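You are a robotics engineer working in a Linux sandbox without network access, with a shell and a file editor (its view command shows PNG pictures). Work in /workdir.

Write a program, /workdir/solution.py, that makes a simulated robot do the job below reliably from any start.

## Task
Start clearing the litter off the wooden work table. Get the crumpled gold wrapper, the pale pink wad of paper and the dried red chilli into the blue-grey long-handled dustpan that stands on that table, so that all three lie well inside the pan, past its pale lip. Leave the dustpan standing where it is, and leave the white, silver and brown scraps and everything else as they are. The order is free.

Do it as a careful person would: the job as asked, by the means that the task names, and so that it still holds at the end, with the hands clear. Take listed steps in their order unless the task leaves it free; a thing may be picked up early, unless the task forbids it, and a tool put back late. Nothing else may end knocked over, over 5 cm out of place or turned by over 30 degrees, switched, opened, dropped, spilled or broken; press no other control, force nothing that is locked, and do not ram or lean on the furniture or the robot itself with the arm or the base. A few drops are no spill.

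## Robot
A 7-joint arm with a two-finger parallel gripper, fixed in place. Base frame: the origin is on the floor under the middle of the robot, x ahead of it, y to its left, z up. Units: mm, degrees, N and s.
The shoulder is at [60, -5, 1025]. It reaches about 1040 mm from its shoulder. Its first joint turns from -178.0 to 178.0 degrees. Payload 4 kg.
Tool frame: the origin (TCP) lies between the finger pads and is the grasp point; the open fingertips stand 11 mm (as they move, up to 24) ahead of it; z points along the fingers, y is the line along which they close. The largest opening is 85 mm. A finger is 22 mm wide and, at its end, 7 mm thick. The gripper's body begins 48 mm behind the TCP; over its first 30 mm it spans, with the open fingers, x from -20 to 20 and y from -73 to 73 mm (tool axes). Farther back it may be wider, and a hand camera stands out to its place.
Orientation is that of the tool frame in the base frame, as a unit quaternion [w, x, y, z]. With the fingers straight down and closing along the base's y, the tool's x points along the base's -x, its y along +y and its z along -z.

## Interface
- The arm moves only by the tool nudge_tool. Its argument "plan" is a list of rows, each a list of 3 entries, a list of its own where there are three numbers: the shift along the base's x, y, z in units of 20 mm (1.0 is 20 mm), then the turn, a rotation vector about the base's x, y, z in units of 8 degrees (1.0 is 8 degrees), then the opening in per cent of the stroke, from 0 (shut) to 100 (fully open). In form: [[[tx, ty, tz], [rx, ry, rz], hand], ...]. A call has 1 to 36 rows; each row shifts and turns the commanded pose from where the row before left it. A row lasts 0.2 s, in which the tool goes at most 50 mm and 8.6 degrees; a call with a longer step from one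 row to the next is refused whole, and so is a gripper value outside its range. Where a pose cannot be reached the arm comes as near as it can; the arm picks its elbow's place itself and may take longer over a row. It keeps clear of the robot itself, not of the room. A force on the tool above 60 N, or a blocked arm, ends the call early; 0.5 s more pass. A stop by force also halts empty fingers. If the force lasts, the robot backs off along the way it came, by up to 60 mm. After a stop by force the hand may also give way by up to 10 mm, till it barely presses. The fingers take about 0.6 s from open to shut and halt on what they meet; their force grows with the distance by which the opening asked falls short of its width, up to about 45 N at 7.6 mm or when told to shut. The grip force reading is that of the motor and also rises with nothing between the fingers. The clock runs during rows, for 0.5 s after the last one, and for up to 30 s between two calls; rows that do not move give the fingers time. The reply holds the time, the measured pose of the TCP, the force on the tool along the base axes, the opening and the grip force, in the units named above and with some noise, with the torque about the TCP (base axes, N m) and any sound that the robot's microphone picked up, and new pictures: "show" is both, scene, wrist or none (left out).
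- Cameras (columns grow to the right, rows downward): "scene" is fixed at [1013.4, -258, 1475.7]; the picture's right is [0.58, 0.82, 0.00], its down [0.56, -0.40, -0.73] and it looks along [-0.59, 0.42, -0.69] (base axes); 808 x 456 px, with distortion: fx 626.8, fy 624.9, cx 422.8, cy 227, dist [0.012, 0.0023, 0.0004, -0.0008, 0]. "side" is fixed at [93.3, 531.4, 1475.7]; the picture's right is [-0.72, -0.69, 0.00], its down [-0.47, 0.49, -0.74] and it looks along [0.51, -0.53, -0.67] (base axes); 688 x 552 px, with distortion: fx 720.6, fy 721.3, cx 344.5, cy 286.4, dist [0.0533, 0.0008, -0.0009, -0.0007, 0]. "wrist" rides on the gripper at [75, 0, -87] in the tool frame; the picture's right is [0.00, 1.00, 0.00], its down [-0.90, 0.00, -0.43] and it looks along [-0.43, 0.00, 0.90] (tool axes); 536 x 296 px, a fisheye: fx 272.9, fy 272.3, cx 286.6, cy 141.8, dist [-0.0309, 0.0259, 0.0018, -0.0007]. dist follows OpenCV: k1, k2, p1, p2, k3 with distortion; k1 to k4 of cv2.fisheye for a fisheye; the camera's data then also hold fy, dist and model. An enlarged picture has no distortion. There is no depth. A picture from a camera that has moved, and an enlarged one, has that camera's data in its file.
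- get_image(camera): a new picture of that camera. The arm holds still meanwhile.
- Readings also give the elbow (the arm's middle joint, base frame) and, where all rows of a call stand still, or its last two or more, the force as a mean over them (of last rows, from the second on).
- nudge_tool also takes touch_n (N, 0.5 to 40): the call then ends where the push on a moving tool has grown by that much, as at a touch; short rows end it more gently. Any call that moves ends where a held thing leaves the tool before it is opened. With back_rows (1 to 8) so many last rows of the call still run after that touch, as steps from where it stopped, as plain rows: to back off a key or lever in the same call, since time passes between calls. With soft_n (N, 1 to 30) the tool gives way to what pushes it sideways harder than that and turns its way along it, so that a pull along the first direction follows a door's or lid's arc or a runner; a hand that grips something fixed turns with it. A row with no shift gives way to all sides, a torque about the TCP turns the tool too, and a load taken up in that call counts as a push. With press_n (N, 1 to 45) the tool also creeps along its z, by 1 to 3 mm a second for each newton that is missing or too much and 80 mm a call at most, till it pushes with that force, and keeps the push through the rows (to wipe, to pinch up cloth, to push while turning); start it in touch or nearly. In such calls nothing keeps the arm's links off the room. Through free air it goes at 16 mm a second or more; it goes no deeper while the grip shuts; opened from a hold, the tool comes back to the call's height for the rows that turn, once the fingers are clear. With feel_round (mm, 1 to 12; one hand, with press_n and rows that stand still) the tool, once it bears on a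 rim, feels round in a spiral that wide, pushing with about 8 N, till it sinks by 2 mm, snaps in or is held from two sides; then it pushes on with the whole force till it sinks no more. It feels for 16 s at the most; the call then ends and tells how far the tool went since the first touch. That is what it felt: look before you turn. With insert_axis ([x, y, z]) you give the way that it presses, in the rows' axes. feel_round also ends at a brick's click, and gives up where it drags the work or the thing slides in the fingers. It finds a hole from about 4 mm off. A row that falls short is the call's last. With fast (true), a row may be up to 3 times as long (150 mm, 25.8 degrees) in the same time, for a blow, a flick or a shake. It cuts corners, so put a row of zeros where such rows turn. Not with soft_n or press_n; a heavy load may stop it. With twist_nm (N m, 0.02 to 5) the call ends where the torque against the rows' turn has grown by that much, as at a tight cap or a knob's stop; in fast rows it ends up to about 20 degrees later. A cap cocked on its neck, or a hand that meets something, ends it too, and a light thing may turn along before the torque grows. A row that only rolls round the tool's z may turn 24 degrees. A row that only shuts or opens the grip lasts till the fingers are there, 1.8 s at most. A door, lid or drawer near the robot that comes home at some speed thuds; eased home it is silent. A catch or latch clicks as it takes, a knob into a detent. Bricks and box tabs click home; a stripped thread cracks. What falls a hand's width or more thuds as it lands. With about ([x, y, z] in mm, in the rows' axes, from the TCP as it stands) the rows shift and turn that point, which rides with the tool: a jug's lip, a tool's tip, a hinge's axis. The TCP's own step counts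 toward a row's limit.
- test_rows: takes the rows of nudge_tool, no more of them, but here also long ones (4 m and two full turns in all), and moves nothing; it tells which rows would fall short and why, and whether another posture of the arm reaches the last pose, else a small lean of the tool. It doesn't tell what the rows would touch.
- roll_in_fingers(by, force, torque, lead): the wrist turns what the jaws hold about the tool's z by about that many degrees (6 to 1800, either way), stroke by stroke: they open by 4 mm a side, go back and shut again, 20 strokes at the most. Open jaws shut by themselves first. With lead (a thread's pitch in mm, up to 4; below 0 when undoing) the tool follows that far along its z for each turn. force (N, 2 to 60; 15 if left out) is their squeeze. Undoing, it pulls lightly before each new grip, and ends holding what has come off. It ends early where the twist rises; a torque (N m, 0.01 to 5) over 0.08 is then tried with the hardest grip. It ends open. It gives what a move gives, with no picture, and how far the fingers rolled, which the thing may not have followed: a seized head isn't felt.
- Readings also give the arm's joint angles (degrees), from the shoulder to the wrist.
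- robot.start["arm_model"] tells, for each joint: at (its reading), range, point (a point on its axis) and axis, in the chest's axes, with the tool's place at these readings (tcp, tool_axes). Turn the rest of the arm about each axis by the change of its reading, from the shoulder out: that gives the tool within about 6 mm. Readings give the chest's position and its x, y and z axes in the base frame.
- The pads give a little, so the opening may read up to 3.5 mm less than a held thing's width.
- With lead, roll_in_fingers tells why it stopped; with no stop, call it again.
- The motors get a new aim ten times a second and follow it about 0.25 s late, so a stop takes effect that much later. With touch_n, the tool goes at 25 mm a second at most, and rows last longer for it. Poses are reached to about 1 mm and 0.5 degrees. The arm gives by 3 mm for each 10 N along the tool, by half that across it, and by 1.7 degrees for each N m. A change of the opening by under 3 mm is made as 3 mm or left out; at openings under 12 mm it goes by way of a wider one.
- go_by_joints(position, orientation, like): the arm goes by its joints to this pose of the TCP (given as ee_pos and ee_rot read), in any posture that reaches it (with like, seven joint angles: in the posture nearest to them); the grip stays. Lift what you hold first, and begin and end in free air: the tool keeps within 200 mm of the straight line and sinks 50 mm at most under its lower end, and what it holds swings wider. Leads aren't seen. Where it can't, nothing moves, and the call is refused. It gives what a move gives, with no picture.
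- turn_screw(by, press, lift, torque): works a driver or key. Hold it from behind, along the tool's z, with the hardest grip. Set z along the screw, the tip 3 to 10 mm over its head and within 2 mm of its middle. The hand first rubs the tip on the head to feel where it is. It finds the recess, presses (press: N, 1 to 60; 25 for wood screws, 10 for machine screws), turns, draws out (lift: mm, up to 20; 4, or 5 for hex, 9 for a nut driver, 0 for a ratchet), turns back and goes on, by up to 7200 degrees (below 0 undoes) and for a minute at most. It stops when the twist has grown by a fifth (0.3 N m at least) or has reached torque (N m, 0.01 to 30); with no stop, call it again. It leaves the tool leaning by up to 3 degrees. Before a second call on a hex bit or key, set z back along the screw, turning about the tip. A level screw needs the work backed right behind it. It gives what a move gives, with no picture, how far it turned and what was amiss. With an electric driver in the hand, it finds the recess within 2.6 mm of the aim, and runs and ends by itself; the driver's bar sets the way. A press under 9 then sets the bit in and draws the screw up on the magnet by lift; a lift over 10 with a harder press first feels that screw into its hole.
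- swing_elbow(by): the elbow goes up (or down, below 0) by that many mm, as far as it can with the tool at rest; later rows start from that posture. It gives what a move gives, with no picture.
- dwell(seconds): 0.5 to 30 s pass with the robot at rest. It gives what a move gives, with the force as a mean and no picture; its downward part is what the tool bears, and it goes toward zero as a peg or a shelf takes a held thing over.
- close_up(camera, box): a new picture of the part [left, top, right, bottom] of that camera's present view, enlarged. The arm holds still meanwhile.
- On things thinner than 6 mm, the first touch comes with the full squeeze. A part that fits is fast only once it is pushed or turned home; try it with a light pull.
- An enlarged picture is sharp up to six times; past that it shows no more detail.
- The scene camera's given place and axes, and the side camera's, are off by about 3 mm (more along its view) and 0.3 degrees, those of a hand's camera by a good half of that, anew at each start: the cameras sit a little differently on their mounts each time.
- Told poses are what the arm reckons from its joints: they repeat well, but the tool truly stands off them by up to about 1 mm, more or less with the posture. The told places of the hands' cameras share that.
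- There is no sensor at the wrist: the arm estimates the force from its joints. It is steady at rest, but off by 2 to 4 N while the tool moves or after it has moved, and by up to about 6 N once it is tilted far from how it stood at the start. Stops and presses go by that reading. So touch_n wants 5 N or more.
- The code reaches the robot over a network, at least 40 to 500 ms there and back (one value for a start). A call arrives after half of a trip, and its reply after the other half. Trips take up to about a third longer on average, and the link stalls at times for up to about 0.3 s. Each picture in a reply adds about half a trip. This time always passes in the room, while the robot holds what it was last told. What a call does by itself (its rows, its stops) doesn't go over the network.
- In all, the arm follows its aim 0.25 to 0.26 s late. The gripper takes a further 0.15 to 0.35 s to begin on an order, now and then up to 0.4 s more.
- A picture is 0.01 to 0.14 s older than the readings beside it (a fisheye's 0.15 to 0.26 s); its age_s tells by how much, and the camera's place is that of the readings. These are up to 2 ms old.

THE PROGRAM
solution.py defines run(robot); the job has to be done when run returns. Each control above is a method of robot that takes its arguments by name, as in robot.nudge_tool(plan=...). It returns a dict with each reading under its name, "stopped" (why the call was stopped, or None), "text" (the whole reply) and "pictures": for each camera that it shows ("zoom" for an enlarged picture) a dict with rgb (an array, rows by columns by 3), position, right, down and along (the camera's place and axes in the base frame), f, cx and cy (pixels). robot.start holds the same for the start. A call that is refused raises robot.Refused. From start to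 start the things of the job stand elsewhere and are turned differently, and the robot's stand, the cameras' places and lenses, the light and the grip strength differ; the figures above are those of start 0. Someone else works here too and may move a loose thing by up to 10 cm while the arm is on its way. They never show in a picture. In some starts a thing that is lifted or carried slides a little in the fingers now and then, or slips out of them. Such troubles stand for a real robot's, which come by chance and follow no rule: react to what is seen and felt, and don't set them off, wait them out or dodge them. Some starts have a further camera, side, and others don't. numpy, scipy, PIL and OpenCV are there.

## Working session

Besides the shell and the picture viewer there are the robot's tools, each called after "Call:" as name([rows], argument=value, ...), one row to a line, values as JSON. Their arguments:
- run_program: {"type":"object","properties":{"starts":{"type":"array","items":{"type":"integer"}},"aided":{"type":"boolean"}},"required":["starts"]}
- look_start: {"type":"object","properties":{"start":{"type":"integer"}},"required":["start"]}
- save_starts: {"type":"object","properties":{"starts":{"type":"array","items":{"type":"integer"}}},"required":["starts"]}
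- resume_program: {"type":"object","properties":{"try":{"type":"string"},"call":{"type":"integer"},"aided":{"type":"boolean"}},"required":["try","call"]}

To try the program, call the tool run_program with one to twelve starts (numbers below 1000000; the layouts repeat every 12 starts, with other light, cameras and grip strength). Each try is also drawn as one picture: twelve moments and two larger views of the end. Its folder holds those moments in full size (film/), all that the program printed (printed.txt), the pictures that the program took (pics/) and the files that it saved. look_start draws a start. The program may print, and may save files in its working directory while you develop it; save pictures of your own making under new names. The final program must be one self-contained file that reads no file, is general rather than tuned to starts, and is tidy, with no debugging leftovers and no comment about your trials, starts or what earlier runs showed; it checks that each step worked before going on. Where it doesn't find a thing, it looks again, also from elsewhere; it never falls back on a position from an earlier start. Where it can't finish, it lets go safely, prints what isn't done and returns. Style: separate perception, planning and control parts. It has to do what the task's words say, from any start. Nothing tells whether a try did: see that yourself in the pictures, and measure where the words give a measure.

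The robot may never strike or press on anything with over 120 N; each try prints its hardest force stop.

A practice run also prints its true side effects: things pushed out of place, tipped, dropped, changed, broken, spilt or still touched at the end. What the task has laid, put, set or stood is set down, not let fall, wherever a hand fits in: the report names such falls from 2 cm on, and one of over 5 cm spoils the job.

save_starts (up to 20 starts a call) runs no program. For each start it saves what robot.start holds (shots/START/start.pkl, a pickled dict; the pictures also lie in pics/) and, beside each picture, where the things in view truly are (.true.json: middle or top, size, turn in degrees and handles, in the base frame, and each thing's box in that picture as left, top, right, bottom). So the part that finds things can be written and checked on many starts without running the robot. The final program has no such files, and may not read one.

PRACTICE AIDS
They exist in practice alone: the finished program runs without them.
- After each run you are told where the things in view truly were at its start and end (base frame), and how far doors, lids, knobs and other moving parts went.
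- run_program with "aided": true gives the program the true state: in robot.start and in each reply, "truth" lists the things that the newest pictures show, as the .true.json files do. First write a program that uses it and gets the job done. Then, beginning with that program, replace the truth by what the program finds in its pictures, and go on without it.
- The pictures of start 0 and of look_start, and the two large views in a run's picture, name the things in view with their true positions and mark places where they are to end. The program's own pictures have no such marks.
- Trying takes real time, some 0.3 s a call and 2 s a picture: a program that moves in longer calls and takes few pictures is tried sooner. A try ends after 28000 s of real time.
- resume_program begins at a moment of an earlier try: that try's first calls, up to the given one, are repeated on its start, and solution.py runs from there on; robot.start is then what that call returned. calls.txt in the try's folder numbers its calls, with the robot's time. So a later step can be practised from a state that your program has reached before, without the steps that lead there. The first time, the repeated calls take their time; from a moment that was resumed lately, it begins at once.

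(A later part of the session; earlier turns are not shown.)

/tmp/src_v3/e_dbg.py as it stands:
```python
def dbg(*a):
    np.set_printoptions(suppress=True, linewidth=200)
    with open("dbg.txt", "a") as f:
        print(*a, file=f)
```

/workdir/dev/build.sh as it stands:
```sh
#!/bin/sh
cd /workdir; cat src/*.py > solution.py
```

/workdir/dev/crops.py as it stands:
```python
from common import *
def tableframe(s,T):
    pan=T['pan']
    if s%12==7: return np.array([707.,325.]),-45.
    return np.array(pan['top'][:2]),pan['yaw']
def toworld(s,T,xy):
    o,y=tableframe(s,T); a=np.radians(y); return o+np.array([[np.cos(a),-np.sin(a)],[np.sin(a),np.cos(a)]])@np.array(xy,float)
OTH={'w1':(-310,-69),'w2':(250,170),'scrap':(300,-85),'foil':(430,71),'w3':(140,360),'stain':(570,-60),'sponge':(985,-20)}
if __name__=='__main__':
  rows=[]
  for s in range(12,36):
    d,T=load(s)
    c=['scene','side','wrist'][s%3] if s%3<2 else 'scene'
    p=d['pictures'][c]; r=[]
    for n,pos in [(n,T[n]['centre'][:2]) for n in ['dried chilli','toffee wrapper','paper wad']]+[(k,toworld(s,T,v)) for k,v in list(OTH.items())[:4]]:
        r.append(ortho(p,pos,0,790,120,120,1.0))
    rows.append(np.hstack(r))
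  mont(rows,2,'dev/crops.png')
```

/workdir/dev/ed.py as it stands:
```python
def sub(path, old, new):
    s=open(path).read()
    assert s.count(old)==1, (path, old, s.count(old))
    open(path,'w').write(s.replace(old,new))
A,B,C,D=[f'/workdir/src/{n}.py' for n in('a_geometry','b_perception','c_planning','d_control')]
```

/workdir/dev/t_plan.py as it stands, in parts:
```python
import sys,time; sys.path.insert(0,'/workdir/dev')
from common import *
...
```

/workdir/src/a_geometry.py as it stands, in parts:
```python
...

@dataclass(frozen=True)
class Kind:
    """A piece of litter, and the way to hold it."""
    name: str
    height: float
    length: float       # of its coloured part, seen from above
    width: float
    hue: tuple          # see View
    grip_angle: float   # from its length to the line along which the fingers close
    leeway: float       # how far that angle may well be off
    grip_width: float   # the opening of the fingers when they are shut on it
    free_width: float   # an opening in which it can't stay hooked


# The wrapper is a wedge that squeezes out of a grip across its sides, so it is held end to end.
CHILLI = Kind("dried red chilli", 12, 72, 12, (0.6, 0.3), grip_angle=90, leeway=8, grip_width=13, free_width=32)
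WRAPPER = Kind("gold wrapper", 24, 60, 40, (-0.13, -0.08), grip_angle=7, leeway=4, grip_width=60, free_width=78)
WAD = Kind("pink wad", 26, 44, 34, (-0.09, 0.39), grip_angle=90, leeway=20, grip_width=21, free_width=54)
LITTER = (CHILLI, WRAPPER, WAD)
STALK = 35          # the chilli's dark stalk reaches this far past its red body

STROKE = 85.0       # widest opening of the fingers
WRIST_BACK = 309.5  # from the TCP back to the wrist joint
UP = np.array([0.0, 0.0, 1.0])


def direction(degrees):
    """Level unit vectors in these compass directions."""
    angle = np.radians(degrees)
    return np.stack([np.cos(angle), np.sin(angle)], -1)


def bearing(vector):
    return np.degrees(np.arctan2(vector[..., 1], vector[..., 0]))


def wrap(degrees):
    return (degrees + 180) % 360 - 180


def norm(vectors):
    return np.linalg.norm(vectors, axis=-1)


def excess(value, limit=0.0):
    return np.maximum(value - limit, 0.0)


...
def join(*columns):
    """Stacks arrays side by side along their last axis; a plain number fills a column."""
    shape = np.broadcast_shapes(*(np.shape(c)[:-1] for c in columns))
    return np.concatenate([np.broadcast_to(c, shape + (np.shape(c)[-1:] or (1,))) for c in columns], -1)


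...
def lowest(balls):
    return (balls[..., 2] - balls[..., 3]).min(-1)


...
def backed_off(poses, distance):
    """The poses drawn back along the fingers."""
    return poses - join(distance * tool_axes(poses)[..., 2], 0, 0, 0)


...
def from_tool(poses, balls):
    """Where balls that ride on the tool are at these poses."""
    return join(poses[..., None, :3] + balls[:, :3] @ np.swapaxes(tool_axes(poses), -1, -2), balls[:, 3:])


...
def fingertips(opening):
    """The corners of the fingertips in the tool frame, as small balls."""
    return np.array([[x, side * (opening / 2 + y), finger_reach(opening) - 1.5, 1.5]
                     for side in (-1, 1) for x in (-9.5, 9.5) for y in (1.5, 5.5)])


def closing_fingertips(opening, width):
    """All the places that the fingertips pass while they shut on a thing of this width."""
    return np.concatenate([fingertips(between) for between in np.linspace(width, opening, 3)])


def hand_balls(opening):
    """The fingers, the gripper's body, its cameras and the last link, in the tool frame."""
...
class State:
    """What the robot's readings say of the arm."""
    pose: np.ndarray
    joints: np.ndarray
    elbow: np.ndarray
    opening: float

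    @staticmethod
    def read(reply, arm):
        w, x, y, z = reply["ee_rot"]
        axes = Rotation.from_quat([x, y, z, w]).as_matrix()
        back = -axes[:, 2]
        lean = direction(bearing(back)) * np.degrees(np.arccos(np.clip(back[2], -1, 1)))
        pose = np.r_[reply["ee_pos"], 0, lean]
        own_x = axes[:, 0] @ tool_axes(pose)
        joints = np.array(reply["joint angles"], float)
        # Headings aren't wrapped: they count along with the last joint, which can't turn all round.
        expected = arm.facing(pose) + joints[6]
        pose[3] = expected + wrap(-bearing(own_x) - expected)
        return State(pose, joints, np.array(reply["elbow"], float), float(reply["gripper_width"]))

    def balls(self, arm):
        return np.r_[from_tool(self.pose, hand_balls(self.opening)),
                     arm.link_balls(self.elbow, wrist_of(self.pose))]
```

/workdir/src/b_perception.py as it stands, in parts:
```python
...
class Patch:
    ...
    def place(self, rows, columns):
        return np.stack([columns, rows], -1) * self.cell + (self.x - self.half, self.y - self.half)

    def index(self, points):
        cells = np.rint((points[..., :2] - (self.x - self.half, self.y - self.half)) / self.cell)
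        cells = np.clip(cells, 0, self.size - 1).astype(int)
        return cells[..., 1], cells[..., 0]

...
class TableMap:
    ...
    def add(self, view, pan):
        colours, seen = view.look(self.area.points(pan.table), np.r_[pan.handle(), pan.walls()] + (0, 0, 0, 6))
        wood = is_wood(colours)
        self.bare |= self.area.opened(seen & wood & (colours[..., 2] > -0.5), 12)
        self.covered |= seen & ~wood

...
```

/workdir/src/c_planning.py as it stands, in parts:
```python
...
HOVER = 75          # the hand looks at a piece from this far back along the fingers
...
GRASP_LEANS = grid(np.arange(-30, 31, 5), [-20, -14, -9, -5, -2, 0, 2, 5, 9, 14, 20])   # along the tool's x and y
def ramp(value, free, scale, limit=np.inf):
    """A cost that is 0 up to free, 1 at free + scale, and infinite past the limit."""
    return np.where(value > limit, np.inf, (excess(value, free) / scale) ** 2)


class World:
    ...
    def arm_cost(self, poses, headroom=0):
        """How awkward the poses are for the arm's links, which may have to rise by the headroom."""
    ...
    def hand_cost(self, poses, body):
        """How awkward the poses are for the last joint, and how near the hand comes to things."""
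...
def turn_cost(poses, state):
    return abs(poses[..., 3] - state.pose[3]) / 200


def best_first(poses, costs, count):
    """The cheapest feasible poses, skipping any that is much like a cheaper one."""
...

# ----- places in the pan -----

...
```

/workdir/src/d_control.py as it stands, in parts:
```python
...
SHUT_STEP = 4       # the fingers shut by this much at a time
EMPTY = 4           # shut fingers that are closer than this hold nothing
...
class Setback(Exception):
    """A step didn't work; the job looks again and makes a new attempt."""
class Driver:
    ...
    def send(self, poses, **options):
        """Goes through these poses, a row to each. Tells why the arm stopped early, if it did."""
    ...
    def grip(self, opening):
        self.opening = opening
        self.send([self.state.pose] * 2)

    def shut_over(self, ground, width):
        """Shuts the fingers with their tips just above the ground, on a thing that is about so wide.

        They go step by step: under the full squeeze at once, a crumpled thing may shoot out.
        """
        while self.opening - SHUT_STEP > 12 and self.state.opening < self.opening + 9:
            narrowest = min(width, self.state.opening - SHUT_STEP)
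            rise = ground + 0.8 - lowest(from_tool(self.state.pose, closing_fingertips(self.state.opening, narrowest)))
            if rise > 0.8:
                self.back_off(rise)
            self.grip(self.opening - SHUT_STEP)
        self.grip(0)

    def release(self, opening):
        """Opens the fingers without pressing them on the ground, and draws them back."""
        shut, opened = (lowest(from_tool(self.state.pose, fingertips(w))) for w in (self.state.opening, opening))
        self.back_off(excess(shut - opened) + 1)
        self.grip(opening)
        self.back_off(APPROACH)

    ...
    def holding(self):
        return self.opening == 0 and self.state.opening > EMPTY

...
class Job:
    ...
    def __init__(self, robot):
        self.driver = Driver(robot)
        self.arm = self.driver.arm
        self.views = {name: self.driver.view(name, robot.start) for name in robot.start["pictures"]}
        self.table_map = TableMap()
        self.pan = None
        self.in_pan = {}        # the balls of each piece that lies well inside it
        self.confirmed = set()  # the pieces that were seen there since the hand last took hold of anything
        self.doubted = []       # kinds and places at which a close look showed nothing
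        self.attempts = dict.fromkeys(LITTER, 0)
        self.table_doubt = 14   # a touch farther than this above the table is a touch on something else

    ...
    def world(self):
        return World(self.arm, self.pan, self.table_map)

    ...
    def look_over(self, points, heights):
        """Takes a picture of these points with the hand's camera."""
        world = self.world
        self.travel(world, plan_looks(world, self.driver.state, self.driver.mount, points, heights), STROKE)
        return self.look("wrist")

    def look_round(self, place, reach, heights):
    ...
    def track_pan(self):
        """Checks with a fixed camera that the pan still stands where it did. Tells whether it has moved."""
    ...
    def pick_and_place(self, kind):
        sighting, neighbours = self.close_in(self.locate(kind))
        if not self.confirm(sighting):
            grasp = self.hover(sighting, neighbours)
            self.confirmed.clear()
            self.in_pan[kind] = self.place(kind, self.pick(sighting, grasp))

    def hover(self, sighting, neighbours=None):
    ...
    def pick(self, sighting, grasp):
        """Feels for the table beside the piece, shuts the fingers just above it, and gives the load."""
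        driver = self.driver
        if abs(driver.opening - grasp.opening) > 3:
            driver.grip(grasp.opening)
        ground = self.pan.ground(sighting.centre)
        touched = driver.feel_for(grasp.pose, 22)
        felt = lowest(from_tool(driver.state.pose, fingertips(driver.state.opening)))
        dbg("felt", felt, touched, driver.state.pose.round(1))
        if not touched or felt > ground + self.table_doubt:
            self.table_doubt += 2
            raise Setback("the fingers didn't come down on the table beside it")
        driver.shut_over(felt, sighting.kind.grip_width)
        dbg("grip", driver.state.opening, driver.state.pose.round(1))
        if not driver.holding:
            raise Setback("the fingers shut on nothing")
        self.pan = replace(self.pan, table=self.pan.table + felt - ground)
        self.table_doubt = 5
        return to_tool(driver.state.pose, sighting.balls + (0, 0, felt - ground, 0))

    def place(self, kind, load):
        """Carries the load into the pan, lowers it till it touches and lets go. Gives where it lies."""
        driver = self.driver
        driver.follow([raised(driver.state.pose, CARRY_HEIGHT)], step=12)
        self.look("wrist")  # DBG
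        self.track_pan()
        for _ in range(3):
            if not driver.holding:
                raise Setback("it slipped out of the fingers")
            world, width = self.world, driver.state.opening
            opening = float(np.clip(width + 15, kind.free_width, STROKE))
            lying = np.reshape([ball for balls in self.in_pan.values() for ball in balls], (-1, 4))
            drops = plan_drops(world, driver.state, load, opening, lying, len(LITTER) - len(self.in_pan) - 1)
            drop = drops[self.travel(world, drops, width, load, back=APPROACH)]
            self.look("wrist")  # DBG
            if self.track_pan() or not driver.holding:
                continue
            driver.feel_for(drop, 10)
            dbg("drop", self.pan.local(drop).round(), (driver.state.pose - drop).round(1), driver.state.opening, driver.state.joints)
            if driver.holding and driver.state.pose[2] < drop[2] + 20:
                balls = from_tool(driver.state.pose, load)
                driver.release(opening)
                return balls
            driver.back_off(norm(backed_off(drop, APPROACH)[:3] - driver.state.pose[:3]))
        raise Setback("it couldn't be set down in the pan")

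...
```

```bash
cd /workdir; cat runs/019_start*/dbg.txt | grep EXP | grep -v "a7 .*OK" | cut -c1-170 | sort -t a -k2 | awk '{$1="";print}' | sort -k3,3V | head -80
```

```text
 tilt5 z791 a6 lag2.5 tip0.8 pax7 seen54 felt0 | w60.5 f20 lift60.5 carry60.5 OK 57:60/20,
 tilt5 z791 a7 lag2.5 tip0.8 pax5 seen52 felt0 | w60.0 f18 lift60.0 LOST row 3: the held th flew48 57:60/18,
 tilt5 z791 a7 lag2.5 tip0.8 pax9 seen55 felt0 | w59.7 f18 lift59.7 LOST row 10: the held t flew17 57:60/18,
 tilt5 z791 a7 lag20.0 tip0.8 pax10 seen54 felt0 | w59.1 f23 lift59.1 carry59.1 LOST row 6: the held th flew51 57:59/18,53:59/18,49:59/22,
 tilt5 z791 a7 lag20.0 tip0.8 pax9 seen50 felt0 | w60.0 f33 lift60.0 carry59.2 LOST row 3: the held th flew137 57:60/18,53:60/26,49:60/33,
 tilt5 z791 a7 lag5.0 tip0.8 pax14 seen54 felt-0 | w63.9 f3 LOST row 6: the held th flew3 57:64/3,
 tilt5 z791 a7 lag5.0 tip0.8 pax3 seen52 felt0 | w60.4 f33 lift59.5 LOST row 15: the held t flew25 57:60/18,53:60/33,
 tilt5 z791 a11 lag20.0 tip0.8 pax15 seen56 felt0 | w60.0 f24 lift60.0 carry60.0 OK 57:60/20,53:60/19,49:60/25,
 tilt5 z791 a12 lag5.0 tip0.8 pax11 seen55 felt0 | w59.6 f20 lift59.6 carry59.6 OK 57:60/20,53:60/20,
 tilt5 z791 a24 lag20.0 tip0.8 pax15 seen58 felt0 | w61.2 f25 lift61.2 carry61.2 OK 57:61/18,53:61/18,49:61/25,
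 tilt5 z791 a28 lag20.0 tip0.8 pax15 seen57 felt1 | w61.0 f18 lift61.0 carry61.0 OK 57:61/18,53:61/19,49:61/19,
 tilt5 z791 a30 lag5.0 tip0.8 pax16 seen55 felt-0 | w60.7 f18 lift60.7 carry60.7 OK 57:61/19,53:61/18,
 tilt5 z791 a39 lag2.5 tip0.8 pax15 seen54 felt0 | w36.8 f20 lift36.8 carry36.8 OK 33:37/20,
 tilt5 z791 a48 lag2.5 tip0.8 pax5 seen49 felt0 | w0.0 f26 LOST empty flew50
 tilt5 z791 a48 lag2.5 tip0.8 pax8 seen49 felt0 | w41.3 f16 lift41.3 carry40.8 OK 37:41/16,
 tilt5 z791 a49 lag2.5 tip0.8 pax13 seen52 felt1 | w42.5 f18 lift42.5 carry42.5 OK 41:42/2,37:42/18,
 tilt5 z791 a53 lag20.0 tip0.8 pax10 seen46 felt0 | w42.1 f22 lift42.1 carry41.6 OK 41:42/1,37:42/16,33:42/22,
 tilt5 z791 a62 lag20.0 tip0.8 pax9 seen44 felt1 | w40.7 f20 lift40.7 carry40.7 OK 37:41/21,33:41/21,29:41/20,
 tilt5 z791 a64 lag2.5 tip0.8 pax6 seen43 felt0 | w42.0 f17 lift42.0 carry42.0 OK 41:42/2,37:42/17,
 tilt5 z791 a65 lag2.5 tip0.8 pax9 seen42 felt0 | w42.8 f17 lift42.8 carry42.8 OK 41:43/17,37:43/17,
 tilt5 z791 a73 lag2.5 tip0.8 pax10 seen39 felt0 | w42.0 f19 lift42.0 carry42.0 OK 41:42/3,37:42/19,
 tilt5 z791 a80 lag20.0 tip0.8 pax13 seen37 felt0 | w35.6 f24 lift35.6 carry35.6 OK 33:36/18,29:36/18,25:36/25,
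 tilt5 z791 a84 lag20.0 tip0.8 pax15 seen37 felt1 | w37.4 f19 lift37.4 carry37.4 OK 33:37/19,29:37/20,25:37/18,
 tilt5 z791 a85 lag2.5 tip0.8 pax15 seen37 felt-0 | w36.3 f19 lift36.3 carry36.3 OK 33:36/19,
 tilt5 z791 a87 lag20.0 tip0.8 pax8 seen36 felt0 | w39.2 f23 lift39.2 carry36.5 OK 37:39/18,33:39/18,29:39/22,
 tilt5 z791 a88 lag2.5 tip0.8 pax15 seen36 felt0 | w36.4 f18 lift36.4 carry36.4 OK 33:36/18,
 tilt5 z791 a90 lag2.5 tip0.8 pax13 seen38 felt0 | w37.5 f19 lift37.5 carry37.5 OK 33:38/19,
 tilt5 z791 a98 lag5.0 tip0.8 pax14 seen37 felt-0 | w36.1 f18 lift34.7 carry34.7 OK 33:36/18,29:36/18,
 tilt5 z791 a99 lag20.0 tip0.8 pax12 seen37 felt0 | w40.0 f22 lift40.0 carry35.9 OK 37:40/18,33:40/19,29:40/23,
 tilt5 z791 a100 lag2.5 tip0.8 pax15 seen35 felt0 | w37.5 f15 lift36.7 LOST row 7: the held th flew60 37:38/1,33:38/15,
 tilt5 z791 a102 lag5.0 tip0.8 pax9 seen35 felt0 | w38.4 f19 lift38.4 carry38.0 OK 37:38/2,33:38/19,
 tilt5 z791 a111 lag20.0 tip0.8 pax12 seen42 felt0 | w36.9 f24 lift31.2 carry31.2 OK 37:38/2,33:37/18,29:37/18,25:37/24,
 tilt5 z791 a112 lag20.0 tip0.8 pax12 seen43 felt0 | w37.2 f32 lift37.2 carry37.2 OK 33:37/19,29:37/33,25:37/33,
 tilt5 z791 a112 lag5.0 tip0.8 pax10 seen38 felt1 | w36.6 f20 lift36.6 carry36.6 OK 33:37/6,29:37/20,
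 tilt5 z791 a126 lag2.5 tip0.8 pax14 seen48 felt-0 | w43.7 f2 lift40.7 LOST empty flew11 41:44/2,
 tilt5 z791 a128 lag2.5 tip0.8 pax16 seen51 felt1 | w42.9 f20 LOST row 4: the held th flew21 41:43/2,37:43/20,
 tilt5 z791 a141 lag5.0 tip0.8 pax4 seen52 felt0 | w35.6 f18 lift35.1 carry35.1 OK 33:36/17,29:36/18,
 tilt5 z791 a146 lag5.0 tip0.8 pax14 seen54 felt0 | w61.2 f32 LOST row 4: the held th flew29 61:62/1,57:61/17,53:61/32,
 tilt5 z791 a147 lag20.0 tip0.8 pax9 seen54 felt1 | w59.9 f22 LOST row 3: the held th flew23 57:60/18,53:60/18,49:60/22,
 tilt5 z791 a148 lag20.0 tip0.8 pax12 seen56 felt0 | w43.7 f18 LOST row 4: the held th flew22 61:62/1,41:44/4,37:44/18,33:44/19,
 tilt5 z791 a150 lag5.0 tip0.8 pax13 seen53 felt0 | w61.6 f32 LOST row 5: the held th flew18 61:62/3,57:62/18,53:62/32,
 tilt5 z791 a153 lag5.0 tip0.8 pax12 seen56 felt0 | w61.2 f24 lift57.6 carry57.6 OK 61:62/2,57:62/16,53:61/24,
 tilt5 z791 a154 lag5.0 tip0.8 pax14 seen54 felt-1 | w60.7 f24 lift57.3 carry57.3 OK 61:62/1,57:61/17,53:61/24,
 tilt5 z791 a156 lag5.0 tip0.8 pax10 seen55 felt0 | w61.2 f32 lift57.1 LOST row 7: the held th flew29 61:62/3,57:61/19,53:61/32,
 tilt5 z791 a157 lag5.0 tip0.8 pax13 seen55 felt0 | w61.2 f25 lift57.3 carry57.3 OK 61:62/2,57:61/17,53:61/25,
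 tilt81 z806 a159 lag2.5 tip0.8 nosee felt2 | w40.8 f18 lift40.0 carry40.0 OK 49:50/1,37:41/18,
 tilt5 z791 a160 lag20.0 tip0.8 pax8 seen56 felt0 | w60.5 f31 lift57.7 carry57.1 OK 61:62/2,57:61/18,53:61/26,49:60/31,
 tilt5 z791 a162 lag2.5 tip0.8 pax14 seen55 felt0 | w60.4 f19 LOST row 5: the held th flew6 57:60/19,
 tilt5 z791 a164 lag5.0 tip0.8 pax15 seen54 felt0 | w60.4 f20 lift55.2 carry55.2 OK 57:60/19,53:60/20,
```

```bash
cd /workdir; cat > /tmp/cfg6.py <<'E'

HOME=(440,200)
N=40
SEED=1
def TRIAL(rng,n,t):
    s = -1 if t['tilt']>120 else 1
    return s*[85,20][n%2]+rng.uniform(-8,8), [20,20,2.5,2.5][n%4], 0.8, False
E
cat src/*.py /tmp/cfg6.py dev/exp6.py > solution.py
```

```text
(no output)
```

Call:
resume_program(try="018_start43", call=114, aided=true)

```text
start 43: the program ran to its end; ended at 2281 s after 940 calls; force stops 0; side effects: scrap on the floor; scrap was dropped, not set down; toffee wrapper was let fall 77 cm into its place; picture: runs/022_start43/film.png
truly, at the start (base frame, mm): paper wad middle [800.0, -18.0, 793.0], turned 53.0 degrees; blue dustpan top [743.0, 312.0, 783.0], turned 139.0 degrees; toffee wrapper middle [358.0, 195.0, 791.0], turned 148.0 degrees; dried chilli middle [431.0, 102.0, 786.0], turned 54.0 degrees; blue dustpan middle [712.0, 277.0, 1223.0], turned 139.0 degrees; foil shred middle [566.0, 453.0, 783.0], turned -68.0 degrees; paper wad middle [438.0, 495.0, 796.0], turned 10.0 degrees; grey bin lid button middle [609.0, 616.0, 1079.0], slid to -0.0 (shut 0.0, open 4.0); grey bin middle [669.0, 664.0, 930.0], turned -45.0 degrees; grey bin lid middle [676.0, 683.0, 1086.0], turned to 0.8 degrees (shut 0.0, open 92.0)
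truly, at the end (base frame, mm): paper wad middle [784.0, 322.0, 796.0], turned 13.0 degrees; blue dustpan top [743.0, 312.0, 783.0], turned 139.0 degrees; toffee wrapper middle [360.0, 29.0, 5.0], turned -152.0 degrees; dried chilli middle [730.0, 365.0, 789.0], turned 95.0 degrees; blue dustpan middle [712.0, 277.0, 1223.0], turned 139.0 degrees; foil shred middle [566.0, 453.0, 783.0], turned -68.0 degrees; paper wad middle [438.0, 495.0, 796.0], turned 10.0 degrees; seed husk middle [870.0, 191.0, 783.0], turned 73.0 degrees
truly, parts that move: grey bin lid button slides from 0 (shut) to 4 (open) mm: -0 at the start, -0 to -0 on the way, -0 at the end; grey bin lid turns from 0 (shut) to 92 (open) degrees: 0.8 at the start, 0.8 to 0.8 on the way, 0.8 at the end; bristles turns from -50 (shut) to 50 (open) degrees: 0 at the start, 0 to 0 on the way, 0 at the end; bristles turns from -50 (shut) to 50 (open) degrees: -0.9 at the start, -0.9 to -0.9 on the way, -0.9 at the end; bristles turns from -50 (shut) to 50 (open) degrees: -0.9 at the start, -0.9 to -0.9 on the way, -0.9 at the end
```

```bash
cd /workdir; grep EXP runs/022_start43/dbg.txt | cut -c1-170
```

```text
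EXP0 yaw-81 tilt162 z785 a-85 lag20 tip0.8 pax-24 seen38 felt1 | w36.8 f28 lift36.8 carry30.0 OK 33:37/15,29:37/22,25:37/29,
EXP1 yaw-106 tilt162 z785 a-13 lag20 tip0.8 pax-13 seen59 felt1 | w51.2 f24 LOST row 4: the held th flew8 57:58/4,53:55/14,49:53/17,45:53/23,41:51/24,
EXP2 yaw-103 tilt162 z785 a-91 lag2.5 tip0.8 pax-25 seen37 felt1 | w37.2 f15 lift37.2 carry37.2 OK 33:37/15,
EXP3 yaw-131 tilt162 z785 a-13 lag2.5 tip0.8 pax-13 seen59 felt1 | w56.4 f16 LOST row 4: the held th flew2 53:56/16,
EXP4 yaw-141 tilt162 z785 a-88 lag20 tip0.8 pax8 seen43 felt1 | w31.2 f28 lift31.2 carry31.2 OK 29:31/17,25:31/16,21:31/28,
EXP5 yaw-128 tilt162 z785 a-21 lag20 tip0.8 pax-13 seen59 felt1 | w0.0 f23 LOST empty flew41 53:55/16,45:55/1,
EXP6 yaw-141 tilt162 z785 a-80 lag2.5 tip0.8 pax-9 seen41 felt1 | w36.0 f17 lift36.0 carry36.0 OK 33:36/17,
EXP7 yaw-138 tilt162 z785 a-21 lag2.5 tip0.8 pax-10 seen58 felt1 | w55.6 f17 LOST row 4: the held th flew3 53:56/17,
EXP8 yaw-145 tilt162 z785 a-84 lag20 tip0.8 pax8 seen44 felt1 | w40.0 f28 lift40.0 carry40.0 OK 37:40/17,33:40/17,29:40/28,
EXP9 yaw-144 tilt162 z785 a-28 lag20 tip0.8 pax-9 seen59 felt1 | w0.0 f23 LOST empty flew50 
EXP10 yaw161 tilt162 z785 a-81 lag2.5 tip0.8 pax2 seen43 felt1 | w37.6 f17 lift37.6 carry37.6 OK 33:38/17,
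EXP11 yaw-149 tilt162 z785 a-19 lag2.5 tip0.8 pax-10 seen59 felt1 | w60.4 f1 LOST row 2: the held th flew3 57:60/1,
EXP12 yaw-154 tilt162 z785 a-88 lag20 tip0.8 pax10 seen44 felt1 | w35.2 f28 lift35.2 carry32.8 OK 33:35/17,29:35/18,25:35/28,
EXP13 yaw-142 tilt162 z785 a-15 lag20 tip0.8 pax-10 seen58 felt1 | w54.4 f26 LOST row 4: the held th flew10 57:59/0,53:55/16,49:55/16,45:54/26,
EXP14 yaw-148 tilt162 z785 a-88 lag2.5 tip0.8 pax9 seen44 felt1 | w35.2 f18 lift35.2 carry35.2 OK 33:35/17,29:35/18,
EXP15 yaw-135 tilt162 z785 a-21 lag2.5 tip0.8 pax-11 seen59 felt1 | w52.0 f17 LOST row 4: the held th flew17 49:52/17,
EXP16 yaw-166 tilt162 z785 a-91 lag20 tip0.8 pax-0 seen41 felt1 | w36.8 f28 lift36.8 carry36.8 OK 33:37/15,29:37/23,25:37/28,
EXP17 yaw-130 tilt162 z785 a-22 lag20 tip0.8 pax-12 seen59 felt1 | w51.2 f26 LOST row 5: the held th flew4 49:54/16,45:52/17,41:52/27,
EXP18 yaw-126 tilt162 z785 a-90 lag2.5 tip0.8 pax8 seen42 felt1 | w35.2 f18 lift34.8 carry34.8 OK 33:35/18,29:35/18,
EXP19 yaw-133 tilt162 z785 a-24 lag2.5 tip0.8 pax-11 seen59 felt1 | w55.6 f5 LOST row 5: the held th flew5 57:58/0,53:56/5,
EXP20 yaw-134 tilt162 z785 a-81 lag20 tip0.8 pax5 seen44 felt1 | w40.0 f28 lift40.0 carry40.0 OK 37:40/18,33:40/18,29:40/28,
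EXP21 yaw-140 tilt162 z785 a-24 lag20 tip0.8 pax-11 seen59 felt1 | w51.2 f25 LOST row 4: the held th flew9 53:57/15,49:54/16,45:52/17,41:52/26,
EXP22 yaw-139 tilt162 z785 a-85 lag2.5 tip0.8 pax7 seen42 felt1 | w38.4 f17 lift38.4 carry36.8 OK 37:38/28,33:38/17,
EXP23 yaw-130 tilt162 z785 a-12 lag2.5 tip0.8 pax-14 seen59 felt1 | w60.8 f18 lift60.8 carry60.8 OK 57:61/18,
EXP24 yaw-161 tilt162 z785 a-78 lag20 tip0.8 pax6 seen45 felt1 | w40.0 f28 lift40.0 carry40.0 OK 37:40/18,33:40/18,29:40/29,
EXP25 yaw-142 tilt162 z785 a-16 lag20 tip0.8 pax-9 seen58 felt1 | w52.8 f26 LOST row 4: the held th flew20 57:60/3,53:56/18,49:56/17,45:54/23,41:54/28,
EXP26 yaw-152 tilt162 z785 a-84 lag2.5 tip0.8 pax4 seen45 felt1 | w35.2 f18 lift35.2 carry34.4 OK 33:35/18,29:35/18,
EXP27 yaw-135 tilt162 z785 a-24 lag2.5 tip0.8 pax-11 seen59 felt1 | w53.6 f17 LOST row 4: the held th flew13 49:54/17,
EXP28 yaw-140 tilt162 z785 a-90 lag20 tip0.8 pax7 seen41 felt1 | w35.2 f28 lift35.2 carry35.2 OK 33:35/18,29:35/18,25:35/28,
EXP29 yaw-135 tilt162 z785 a-12 lag20 tip0.8 pax-11 seen58 felt1 | w55.6 f26 LOST row 5: the held th flew5 53:56/18,49:56/18,45:56/26,
EXP30 yaw-145 tilt162 z785 a-85 lag2.5 tip0.8 pax9 seen43 felt1 | w40.4 f18 lift40.4 carry40.4 OK 37:40/18,
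EXP31 yaw-139 tilt162 z785 a-26 lag2.5 tip0.8 pax-10 seen59 felt1 | w51.6 f18 LOST row 5: the held th flew7 53:55/3,49:52/18,
EXP32 yaw-135 tilt162 z785 a-83 lag20 tip0.8 pax6 seen44 felt1 | w40.4 f28 lift40.4 carry40.0 OK 37:40/18,33:40/19,29:40/28,
EXP33 yaw-118 tilt162 z785 a-16 lag20 tip0.8 pax-16 seen58 felt1 | w54.0 f24 LOST row 5: the held th flew4 53:56/18,49:56/18,45:54/24,
EXP34 yaw-118 tilt162 z785 a-83 lag2.5 tip0.8 pax-28 seen38 felt1 | w36.8 f18 lift36.8 carry36.8 OK 33:37/18,
EXP35 yaw-131 tilt162 z785 a-13 lag2.5 tip0.8 pax-13 seen58 felt1 | w60.4 f0 LOST row 4: the held th flew3 57:60/0,
EXP36 yaw-133 tilt162 z785 a-92 lag20 tip0.8 pax8 seen42 felt1 | w36.4 f28 lift36.4 carry36.4 OK 33:36/18,29:36/18,25:36/28,
EXP37 yaw-140 tilt162 z785 a-20 lag20 tip0.8 pax-11 seen58 felt1 | w0.0 f23 LOST empty flew190 53:63/0,
EXP gone
```

```bash
cd /workdir; rm -rf /tmp/src_v4; cp -r src /tmp/src_v4; cat > /tmp/e.py <<'E'
import sys; sys.path.insert(0,'/workdir/dev')
from ed import *
sub(A,'''@dataclass(frozen=True)
class Kind:
    """A piece of litter, and the way to hold it."""
''','''@dataclass(frozen=True)
class Hold:
    """A way to hold a piece of litter."""
    angle: float        # from its length to the line along which the fingers close
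    leeway: float       # how far that angle may well be off
    width: float        # the opening of the fingers when they are shut on it
    squeeze: float      # they are told to shut by at least this much more
    free_width: float   # an opening in which it can't stay hooked


@dataclass(frozen=True)
class Kind:
    """A piece of litter."""
''')
sub(A,'''    grip_angle: float   # from its length to the line along which the fingers close
    leeway: float       # how far that angle may well be off
    grip_width: float   # the opening of the fingers when they are shut on it
    free_width: float   # an opening in which it can't stay hooked

''','''    holds: tuple        # the firmest first; the last one serves whichever way up it lies

''')
s=open(A).read(); i=s.index('# The wrapper is a wedge'); j=s.index('LITTER = ')
s=s[:i]+'''CHILLI = Kind("dried red chilli", 12, 72, 12, (0.6, 0.3), (Hold(90, 8, 13, 9, 32),))
WAD = Kind("pink wad", 26, 44, 34, (-0.09, 0.39), (Hold(90, 20, 21, 9, 54),))
# The wrapper is a wedge that a hard squeeze would shoot out of the fingers.
WRAPPER = Kind("gold wrapper", 24, 60, 40, (-0.13, -0.08), (Hold(18, 5, 60, 2.5, 78), Hold(85, 5, 36, 2.5, 62)))
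'''+s[j:]
open(A,'w').write(s)
sub(A,'''    opening: float

    @staticmethod''','''    opening: float
    grip_force: float

    @staticmethod''')
sub(A,'''        return State(pose, joints, np.array(reply["elbow"], float), float(reply["gripper_width"]))''',
'''        return State(pose, joints, np.array(reply["elbow"], float), reply["gripper_width"], reply["gripper_force"])''')

s=open(C).read(); i=s.index('@dataclass(frozen=True)\nclass Grasp'); j=s.index('# ----- places in the pan')
s=s[:i]+'''@dataclass(frozen=True)
class Grasp:
    pose: np.ndarray
    opening: float      # of the fingers on the way down
    hold: Hold
    cost: float


def choose_hold(holds, angle):
    """The hold that best suits fingers that close at this angle to a piece's length, and its cost."""
    costs = [min(ramp(abs(wrap(2 * (angle - hold.angle))) / 2, 0, hold.leeway) + 14 * rank, 40)
             for rank, hold in enumerate(holds)]
    return holds[np.argmin(costs)], min(costs)


def plan_grasps(world, state, sighting, neighbours, holds):
    """Ways to take a piece with both fingertips down at the table, the best first."""
    ground = world.pan.ground(sighting.centre)
    facing = bearing(sighting.centre - world.arm.shoulder)
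    others = cKDTree(neighbours[:, :2]) if neighbours is not None and len(neighbours) else None
    options = []
    for angle in holds[0].angle + np.arange(-180, 180, 10):
        hold, hold_cost = choose_hold(holds, angle)
        heading = facing + wrap(sighting.axis + angle + 90 - facing)
        sides = direction([heading, heading + 90])
        along, across = sides @ (sighting.cells - sighting.centre[:2]).T
        between = abs(along) < 16
        low, high = np.percentile(across[between] if between.any() else across, [0.5, 99.5])
        width = max(high - low, hold.width)
        leans = GRASP_LEANS @ sides
        poses = join(sighting.centre + join(sides[1] * (low + high) / 2, 0), heading, leans)
        sinking = (lowest(from_tool(poses, fingertips(hold.width))) - ground) / np.cos(np.radians(norm(leans)))
        poses = backed_off(poses, -sinking[:, None])
        uneven = width * abs(np.sin(np.radians(GRASP_LEANS[:, 1])))
        shared = (hold_cost + world.arm_cost(poses, HOVER) + turn_cost(poses, state) + ramp(norm(leans), 0, 10)
                  + ramp(uneven, 0, 1.5) + width / 10 + ramp(width, 68, 4))
        for slack, narrowness in ((30, 0), (16, 1.5)):
            opening = min(width + slack, STROKE)
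            tips = from_tool(poses, closing_fingertips(opening, hold.width))
            placed = backed_off(poses, excess(ground - lowest(tips))[:, None])
            off_table = -world.within_table[world.area.index(tips)].min(-1)
            costs = (shared + narrowness + world.hand_cost(placed, hand_balls(opening))
                     + np.minimum(ramp(off_table, -5, 12), 4))
            if others is not None:
                costs += ramp(-others.query(tips[..., :2])[0].min(-1), -14, 5)
            options += [Grasp(pose, opening, hold, cost) for pose, cost in zip(placed, costs)]
    chosen = best_first(np.array([g.pose for g in options]), np.array([g.cost for g in options]), 4)
    return [options[i] for i in chosen]


'''+s[j:]
open(C,'w').write(s)

s=open(D).read(); i=s.index('    def shut_over('); j=s.index('    def release(')
s=s[:i]+'''    def shut(self, hold, ground=-np.inf):
        """Shuts the fingers till they squeeze, with their tips above the ground. Tells whether they hold a thing.

        They go step by step: under the full squeeze at once, a crumpled thing may shoot out.
        """
        for _ in range(30):
            if self.opening == 0 or (self.holding and self.state.opening > self.opening + hold.squeeze):
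                break
            tips = closing_fingertips(self.state.opening, min(hold.width, self.state.opening - SHUT_STEP))
            rise = ground + 0.8 - lowest(from_tool(self.state.pose, tips))
            if rise > 0.8:
                self.send([backed_off(self.state.pose, share * rise) for share in (0.5, 1, 1)])
            opening = max(self.opening, self.state.opening - hold.squeeze) - SHUT_STEP
            self.grip(opening if opening > 12 else 0)
        return self.holding

'''+s[j:]
open(D,'w').write(s)
sub(D,'''        return self.opening == 0 and self.state.opening > EMPTY''','''        return self.state.opening > max(self.opening + 1, EMPTY) and self.state.grip_force > 8''')
sub(D,'''        self.doubted = []       # kinds''','''        self.handled = set()    # the pieces that the fingers may have turned over
        self.doubted = []       # kinds''')
sub(D,'''            self.confirmed.clear()
            self.in_pan[kind] = self.place(kind, self.pick(sighting, grasp))''','''            self.confirmed.clear()
            self.handled.add(kind)
            self.in_pan[kind] = self.place(self.pick(sighting, grasp), grasp.hold)''')
sub(D,'''        world = self.world
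        grasps = plan_grasps(world, self.driver.state, sighting, neighbours)
        if not grasps:
            self.doubted.append((sighting.kind, sighting.centre))''','''        world, kind = self.world, sighting.kind
        holds = kind.holds[::-1] if kind in self.handled else kind.holds
        grasps = plan_grasps(world, self.driver.state, sighting, neighbours, holds)
        if not grasps:
            self.doubted.append((kind, sighting.centre))''')
sub(D,'''        driver.shut_over(felt, sighting.kind.grip_width)
        dbg("grip", driver.state.opening, driver.state.pose.round(1))
        if not driver.holding:
            raise Setback("the fingers shut on nothing")
''','''        held = driver.shut(grasp.hold, felt)
        dbg("grip", driver.state.opening, driver.state.pose.round(1), grasp.hold.angle, round(wrap(2 * (grasp.pose[3] - 90 - sighting.axis)) / 2), round(driver.opening, 1), driver.state.grip_force)
        if not held or driver.state.opening < grasp.hold.width / 2:
            raise Setback("the fingers have only a corner of it" if held else "the fingers shut on nothing")
''')
sub(D,'''    def place(self, kind, load):''','''    def place(self, load, hold):''')
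sub(D,'''            if not driver.holding:
                raise Setback("it slipped out of the fingers")''','''            if not driver.shut(hold):
                raise Setback("it slipped out of the fingers")''')
sub(D,'kind.free_width','hold.free_width')
sub(D,'''            if self.track_pan() or not driver.holding:''','''            if self.track_pan() or not driver.shut(hold):''')
sub(D,'''            if driver.holding and driver.state.pose[2] < drop[2] + 20:''','''            if driver.state.pose[2] < drop[2] + 20 and driver.shut(hold):''')
E
python3 /tmp/e.py; sh dev/build.sh; cat dev/t_plan.py
```

```text
import sys,time; sys.path.insert(0,'/workdir/dev')
from common import *
from crops import toworld
import solution as S
from multiprocessing import Pool
np.set_printoptions(precision=0,suppress=True,linewidth=200)
N={S.CHILLI:'dried chilli',S.WRAPPER:'toffee wrapper',S.WAD:'paper wad'}
def one(s):
    d,T=load(s); arm=S.Arm(d); st=S.State.read(d,arm); pan=S.Pan(*T['pan']['top'][:2],780,T['pan']['yaw'])
    cams=['scene','wrist'] if len(sys.argv)>2 else ['scene','side','wrist']
    V={c:S.View(d['pictures'][c],st.balls(arm)) for c in cams}
    m=S.TableMap()
    for v in V.values(): m.add(v,pan)
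    w=S.World(arm,pan,m); out=[f'== {s}']
    binc=toworld(s,T,(-254,199))
    wr,axes=d['pictures']['wrist'],S.tool_axes(st.pose)
    mount=dict(wr,position=(wr['position']-st.pose[:3])@axes,**{n:wr[n]@axes for n in('right','down','along')})
    if st.joints[1]<0:
        f=float(arm.facing(st.pose)); p=np.r_[st.pose[:3],f,0,0]
        j,e=arm.track(np.array([f,20,0,90,0,70,0.]),np.array([p]*5)); st=S.State(p,j[-1],e[-1],85)
    info={}
    def go(st,goals,opening,load=(),back=0):
        for i,g in enumerate(goals):
            path=S.plan_route(w,st,S.backed_off(g,back),opening,load,g)
            if path is not None:
                full=S.densified(np.r_[path,[g]]); j,e=arm.track(st.joints,full)
                b=S.from_tool(full,S.hand_balls(opening)).reshape(-1,4); b=b[b[:,2]-b[:,3]<1085]
                gap=(S.norm(b[:,:2]-binc)-b[:,3]-135).min() if len(b) else 999
                info['t']=f'#{i} maxz{path[:,2].max()-780:.0f} len{S.norm(np.diff(path[:,:3],axis=0)).sum():.0f} bin{gap:.0f}'
                return i,S.State(g,j[-1],e[-1],opening)
        info['t']='NOROUTE(%d)'%len(goals); return None,st
    def up(st,p):
        j,e=arm.track(st.joints,S.densified(np.array([st.pose,p]))); return S.State(p,j[-1],e[-1],st.opening)
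    floor=np.r_[S.grid(np.arange(-90,91,30),np.arange(-75,76,30),[10]),S.grid([-150,0,150],[-145,-110],[0])]
    def look(st):
        t=time.time(); L=S.plan_looks(w,st,mount,pan.to_base(floor),(170,240,370)); i,st=go(st,L,85)
        out.append(f'  look {st.pose} {info["t"]} {time.time()-t:.1f}s'); return st
    st=look(st); lying=np.zeros((0,4))
    for n,k in enumerate(S.LITTER):
        F=[f for v in V.values() for f in S.find_litter(v,k,pan,S.workspace(2.5)) if S.norm(f.centre[:2]-T[N[k]]['centre'][:2])<40]
        sg=max(F,key=lambda f:f.quality); t=time.time()
        G=S.plan_grasps(w,st,sg,None); i,st=go(st,[g.pose for g in G],G[0].opening if G else 85,back=S.HOVER)
        o=f'  {k.name[:5]} {info["t"]} {time.time()-t:.1f}s'
        if i is None: out.append(o); continue
        g=G[i]; o+=f' c{g.cost:.0f} lean{S.direction([g.pose[3],g.pose[3]+90])@g.pose[4:]} ask{S.wrap(2*(g.pose[3]+90-sg.axis-k.grip_angle))/2:.0f} op{g.opening:.0f} |'
        ld=S.to_tool(g.pose,sg.balls); wd=k.grip_width; st=up(S.replace(st,opening=wd),S.raised(g.pose,S.CARRY_HEIGHT)); t=time.time()
        D=S.plan_drops(w,st,ld,k.free_width,lying,2-n); i,st=go(st,D,wd,ld,S.APPROACH)
        o+=f' {info["t"]} {time.time()-t:.1f}s'
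        if i is not None:
            b=S.from_tool(st.pose,ld); gap=S.ball_gaps(b,lying).min() if len(lying) else 99
            o+=f' at{pan.local(st.pose)} lean{S.norm(st.pose[4:]):.0f} in{pan.depth_inside(b):.0f} gap{gap:.0f} j7 {st.joints[6]:.0f}'
            lying=np.r_[lying,b]; st=up(st,S.backed_off(st.pose,S.APPROACH))
        out.append(o)
    st=look(st)
    return '\n'.join(out)
if __name__=='__main__':
    for r in Pool(2).imap(one,eval(sys.argv[1])): print(r,flush=True)
```

```bash
cd /workdir; cat > /tmp/e.py <<'E'
import sys; sys.path.insert(0,'/workdir/dev')
from ed import *
sub(D,'''            if driver.state.pose[2] < drop[2] + 20 and driver.shut(hold):''','''            if driver.holding and driver.state.pose[2] < drop[2] + 20:''')
P='/workdir/dev/t_plan.py'
sub(P,"S.plan_grasps(w,st,sg,None)","S.plan_grasps(w,st,sg,None,k.holds[::-1] if os.environ.get('REV') else k.holds)")
sub(P,"import sys,time;","import sys,time,os;")
sub(P,"-k.grip_angle))/2:.0f}","-g.hold.angle))/2:.0f} h{g.hold.angle}")
sub(P,"wd=k.grip_width","wd=g.hold.width")
sub(P,"k.free_width","g.hold.free_width")
s=open(P).read().replace("S.State(p,j[-1],e[-1],85)","S.State(p,j[-1],e[-1],85,0)").replace("e[-1],opening)","e[-1],opening,0)").replace("e[-1],st.opening)","e[-1],st.opening,0)"); open(P,'w').write(s)
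E
python3 /tmp/e.py; sh dev/build.sh; cd dev; python3 t_plan.py "range(12)" | grep -v look | cut -c1-190; REV=1 python3 t_plan.py "range(12)" | grep "gold" | cut -c1-190
```

```text
== 0
  dried #0 maxz370 len281 bin288 0.8s c2 lean[0. 0.] ask0 h90 op45 | #0 maxz68 len246 bin83 0.6s at[-12. -12.] lean5 in33 gap99 j7 46
  gold  #0 maxz93 len247 bin83 0.5s c6 lean[0. 0.] ask0 h18 op85 | #0 maxz61 len225 bin108 0.5s at[-48. -36.] lean0 in33 gap13 j7 -46
  pink  #0 maxz99 len346 bin108 0.7s c3 lean[0. 0.] ask-0 h90 op64 | #0 maxz81 len302 bin151 0.8s at[36.  0.] lean5 in54 gap14 j7 -28
== 1
  dried #0 maxz370 len287 bin223 0.5s c2 lean[0. 0.] ask0 h90 op43 | #0 maxz68 len234 bin147 0.9s at[ 12. -12.] lean5 in30 gap99 j7 -30
  gold  #0 maxz93 len356 bin137 0.5s c6 lean[0. 0.] ask0 h18 op85 | #0 maxz61 len328 bin145 0.7s at[ 48. -36.] lean0 in35 gap15 j7 53
  pink  #0 maxz99 len247 bin145 0.8s c4 lean[0. 0.] ask-0 h90 op64 | #0 maxz68 len309 bin88 0.7s at[-60. -24.] lean5 in31 gap21 j7 71
== 2
  dried #0 maxz370 len353 bin263 0.8s c2 lean[0. 0.] ask0 h90 op44 | #0 maxz68 len301 bin138 0.8s at[-12. -24.] lean5 in35 gap99 j7 -27
  gold  #0 maxz93 len174 bin129 0.7s c6 lean[0. 0.] ask0 h18 op85 | #0 maxz61 len140 bin149 0.7s at[ 36. -48.] lean0 in26 gap18 j7 57
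  pink  #0 maxz99 len421 bin149 0.7s c4 lean[0. 0.] ask0 h90 op63 | #0 maxz67 len489 bin67 0.6s at[-48.  -0.] lean10 in40 gap12 j7 69
== 3
  dried #0 maxz370 len436 bin282 0.7s c2 lean[0. 0.] ask0 h90 op43 | #0 maxz72 len349 bin163 0.8s at[ -0. -48.] lean0 in34 gap99 j7 -49
  gold  #0 maxz93 len449 bin154 0.7s c10 lean[0. 0.] ask0 h18 op85 | #0 maxz64 len491 bin129 0.7s at[24. 12.] lean5 in51 gap32 j7 -91
  pink  #0 maxz102 len288 bin132 0.7s c4 lean[0. 0.] ask-0 h90 op62 | #0 maxz71 len321 bin86 0.7s at[-60.   0.] lean5 in30 gap35 j7 -40
== 4
  dried #0 maxz370 len319 bin217 0.8s c2 lean[0. 0.] ask0 h90 op43 | #0 maxz67 len300 bin125 0.9s at[-12. -12.] lean0 in36 gap99 j7 -38
  gold  #0 maxz107 len430 bin83 0.7s c7 lean[0. 0.] ask0 h18 op85 | #0 maxz83 len455 bin115 0.7s at[ 48. -36.] lean0 in31 gap22 j7 73
  pink  #0 maxz103 len342 bin145 0.8s c4 lean[0. 0.] ask0 h90 op64 | #0 maxz80 len419 bin54 0.7s at[-48.  12.] lean7 in44 gap15 j7 37
== 5
  dried #0 maxz370 len309 bin314 0.7s c3 lean[-0. -2.] ask0 h90 op43 | #0 maxz68 len394 bin147 0.8s at[ 12. -12.] lean5 in31 gap99 j7 -31
  gold  #0 maxz93 len353 bin137 0.7s c6 lean[0. 0.] ask0 h18 op85 | #0 maxz61 len322 bin145 0.7s at[ 48. -36.] lean0 in34 gap17 j7 48
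  pink  #0 maxz99 len232 bin145 0.6s c3 lean[0. 0.] ask0 h90 op59 | #0 maxz68 len295 bin103 0.7s at[-48.  -0.] lean5 in39 gap26 j7 -76
== 6
  dried #0 maxz370 len357 bin261 0.7s c3 lean[0. 0.] ask-0 h90 op43 | #0 maxz67 len370 bin135 0.8s at[  0. -12.] lean0 in47 gap99 j7 -31
  gold  #0 maxz93 len420 bin125 0.7s c7 lean[0. 0.] ask0 h18 op85 | #0 maxz63 len417 bin160 0.7s at[ 48. -36.] lean5 in32 gap16 j7 -98
  pink  #0 maxz99 len421 bin161 0.6s c3 lean[0. 0.] ask-0 h90 op60 | #0 maxz68 len492 bin77 0.6s at[-48.  12.] lean7 in42 gap16 j7 -99
== 7
  dried #0 maxz370 len430 bin181 0.8s c2 lean[0. 0.] ask0 h90 op45 | #0 maxz238 len1485 bin72 1.6s at[ 24. -12.] lean15 in33 gap99 j7 77
  gold  #0 maxz244 len676 bin72 0.9s c6 lean[0. 0.] ask0 h18 op85 | #0 maxz184 len743 bin61 1.2s at[-24. -36.] lean25 in27 gap20 j7 -23
  pink  #1 maxz159 len1005 bin111 2.3s c8 lean[15. -2.] ask-10 h90 op59 | #0 maxz151 len979 bin65 1.2s at[72. 24.] lean5 in19 gap34 j7 106
== 8
  dried #0 maxz370 len282 bin246 0.8s c1 lean[0. 0.] ask0 h90 op43 | #0 maxz67 len196 bin104 0.9s at[ 12. -12.] lean0 in33 gap99 j7 61
  gold  #0 maxz93 len411 bin101 0.7s c7 lean[0. 0.] ask0 h18 op85 | #0 maxz63 len426 bin103 0.8s at[-60. -36.] lean5 in28 gap20 j7 87
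  pink  #0 maxz99 len470 bin104 0.8s c4 lean[0. 0.] ask0 h90 op60 | #0 maxz68 len481 bin152 1.0s at[48. 12.] lean10 in41 gap14 j7 -33
== 9
  dried #0 maxz370 len304 bin299 0.7s c3 lean[ 0. -2.] ask0 h90 op43 | #0 maxz72 len379 bin147 0.8s at[ 12. -12.] lean5 in31 gap99 j7 -29
  gold  #0 maxz93 len507 bin133 0.7s c6 lean[0. 0.] ask0 h18 op85 | #0 maxz61 len504 bin134 0.7s at[ 48. -36.] lean0 in35 gap15 j7 49
  pink  #0 maxz103 len516 bin145 0.8s c4 lean[0. 0.] ask-0 h90 op63 | #0 maxz76 len594 bin89 0.7s at[-60.  -0.] lean5 in31 gap35 j7 -65
== 10
  dried #0 maxz370 len333 bin336 0.8s c1 lean[0. 0.] ask0 h90 op43 | #0 maxz67 len327 bin158 0.9s at[ -0. -48.] lean0 in39 gap99 j7 -69
  gold  #0 maxz93 len405 bin122 0.8s c7 lean[0. 0.] ask0 h18 op85 | #0 maxz87 len415 bin70 0.8s at[-36.  -0.] lean7 in45 gap22 j7 30
  pink  #0 maxz99 len536 bin74 0.9s c3 lean[0. 0.] ask-0 h90 op59 | #0 maxz68 len551 bin144 0.7s at[36. 12.] lean5 in54 gap23 j7 -94
== 11
  dried #0 maxz370 len349 bin263 0.9s c1 lean[0. 0.] ask0 h90 op43 | #0 maxz67 len358 bin94 1.2s at[  0. -12.] lean0 in44 gap99 j7 86
  gold  #0 maxz93 len328 bin94 0.7s c6 lean[0. 0.] ask0 h18 op85 | #0 maxz72 len279 bin95 0.7s at[-48. -36.] lean5 in34 gap16 j7 -10
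  pink  #0 maxz125 len344 bin106 0.7s c7 lean[-15.  -0.] ask10 h90 op65 | #0 maxz77 len550 bin153 0.7s at[60. 12.] lean5 in32 gap26 j7 -79
  gold  #0 maxz98 len248 bin83 0.7s c4 lean[0. 0.] ask0 h85 op67 | #0 maxz68 len247 bin129 0.7s at[48. 12.] lean7 in37 gap27 j7 82
  gold  #0 maxz98 len356 bin142 0.7s c4 lean[0. 0.] ask0 h85 op68 | #0 maxz67 len337 bin98 0.7s at[-48. -12.] lean5 in30 gap13 j7 -102
  gold  #0 maxz98 len174 bin135 0.9s c4 lean[0. 0.] ask0 h85 op66 | #0 maxz68 len149 bin172 0.9s at[ 48. -36.] lean5 in28 gap11 j7 -81
  gold  #0 maxz98 len451 bin151 0.8s c8 lean[0. 0.] ask0 h85 op77 | #0 maxz69 len490 bin140 0.7s at[24. 12.] lean10 in49 gap22 j7 -7
  gold  #0 maxz104 len433 bin99 0.8s c4 lean[0. 0.] ask0 h85 op66 | #0 maxz73 len443 bin143 0.7s at[ 48. -48.] lean0 in28 gap22 j7 -58
  gold  #0 maxz98 len353 bin142 0.7s c4 lean[0. 0.] ask-0 h85 op69 | #0 maxz66 len322 bin174 0.7s at[ 48. -36.] lean0 in34 gap15 j7 -95
  gold  #0 maxz98 len423 bin127 0.7s c4 lean[0. 0.] ask0 h85 op70 | #0 maxz66 len411 bin184 0.7s at[ 48. -48.] lean0 in29 gap18 j7 -65
  gold  #0 maxz246 len682 bin72 0.8s c4 lean[0. 0.] ask-0 h85 op66 | #0 maxz152 len658 bin69 0.7s at[-24. -36.] lean25 in34 gap12 j7 -7
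  gold  #0 maxz98 len410 bin91 0.8s c4 lean[0. 0.] ask0 h85 op66 | #0 maxz66 len419 bin111 0.8s at[-48. -36.] lean0 in33 gap13 j7 -49
  gold  #0 maxz98 len509 bin139 0.6s c4 lean[0. 0.] ask0 h85 op67 | #0 maxz66 len506 bin134 0.7s at[ 48. -36.] lean0 in36 gap16 j7 49
  gold  #0 maxz98 len405 bin130 0.8s c4 lean[0. 0.] ask-0 h85 op67 | #0 maxz68 len450 bin132 0.8s at[24. 12.] lean5 in61 gap29 j7 -94
  gold  #0 maxz98 len327 bin93 0.8s c4 lean[0. 0.] ask0 h85 op71 | #0 maxz70 len266 bin117 0.6s at[-48. -36.] lean5 in35 gap16 j7 -4
```

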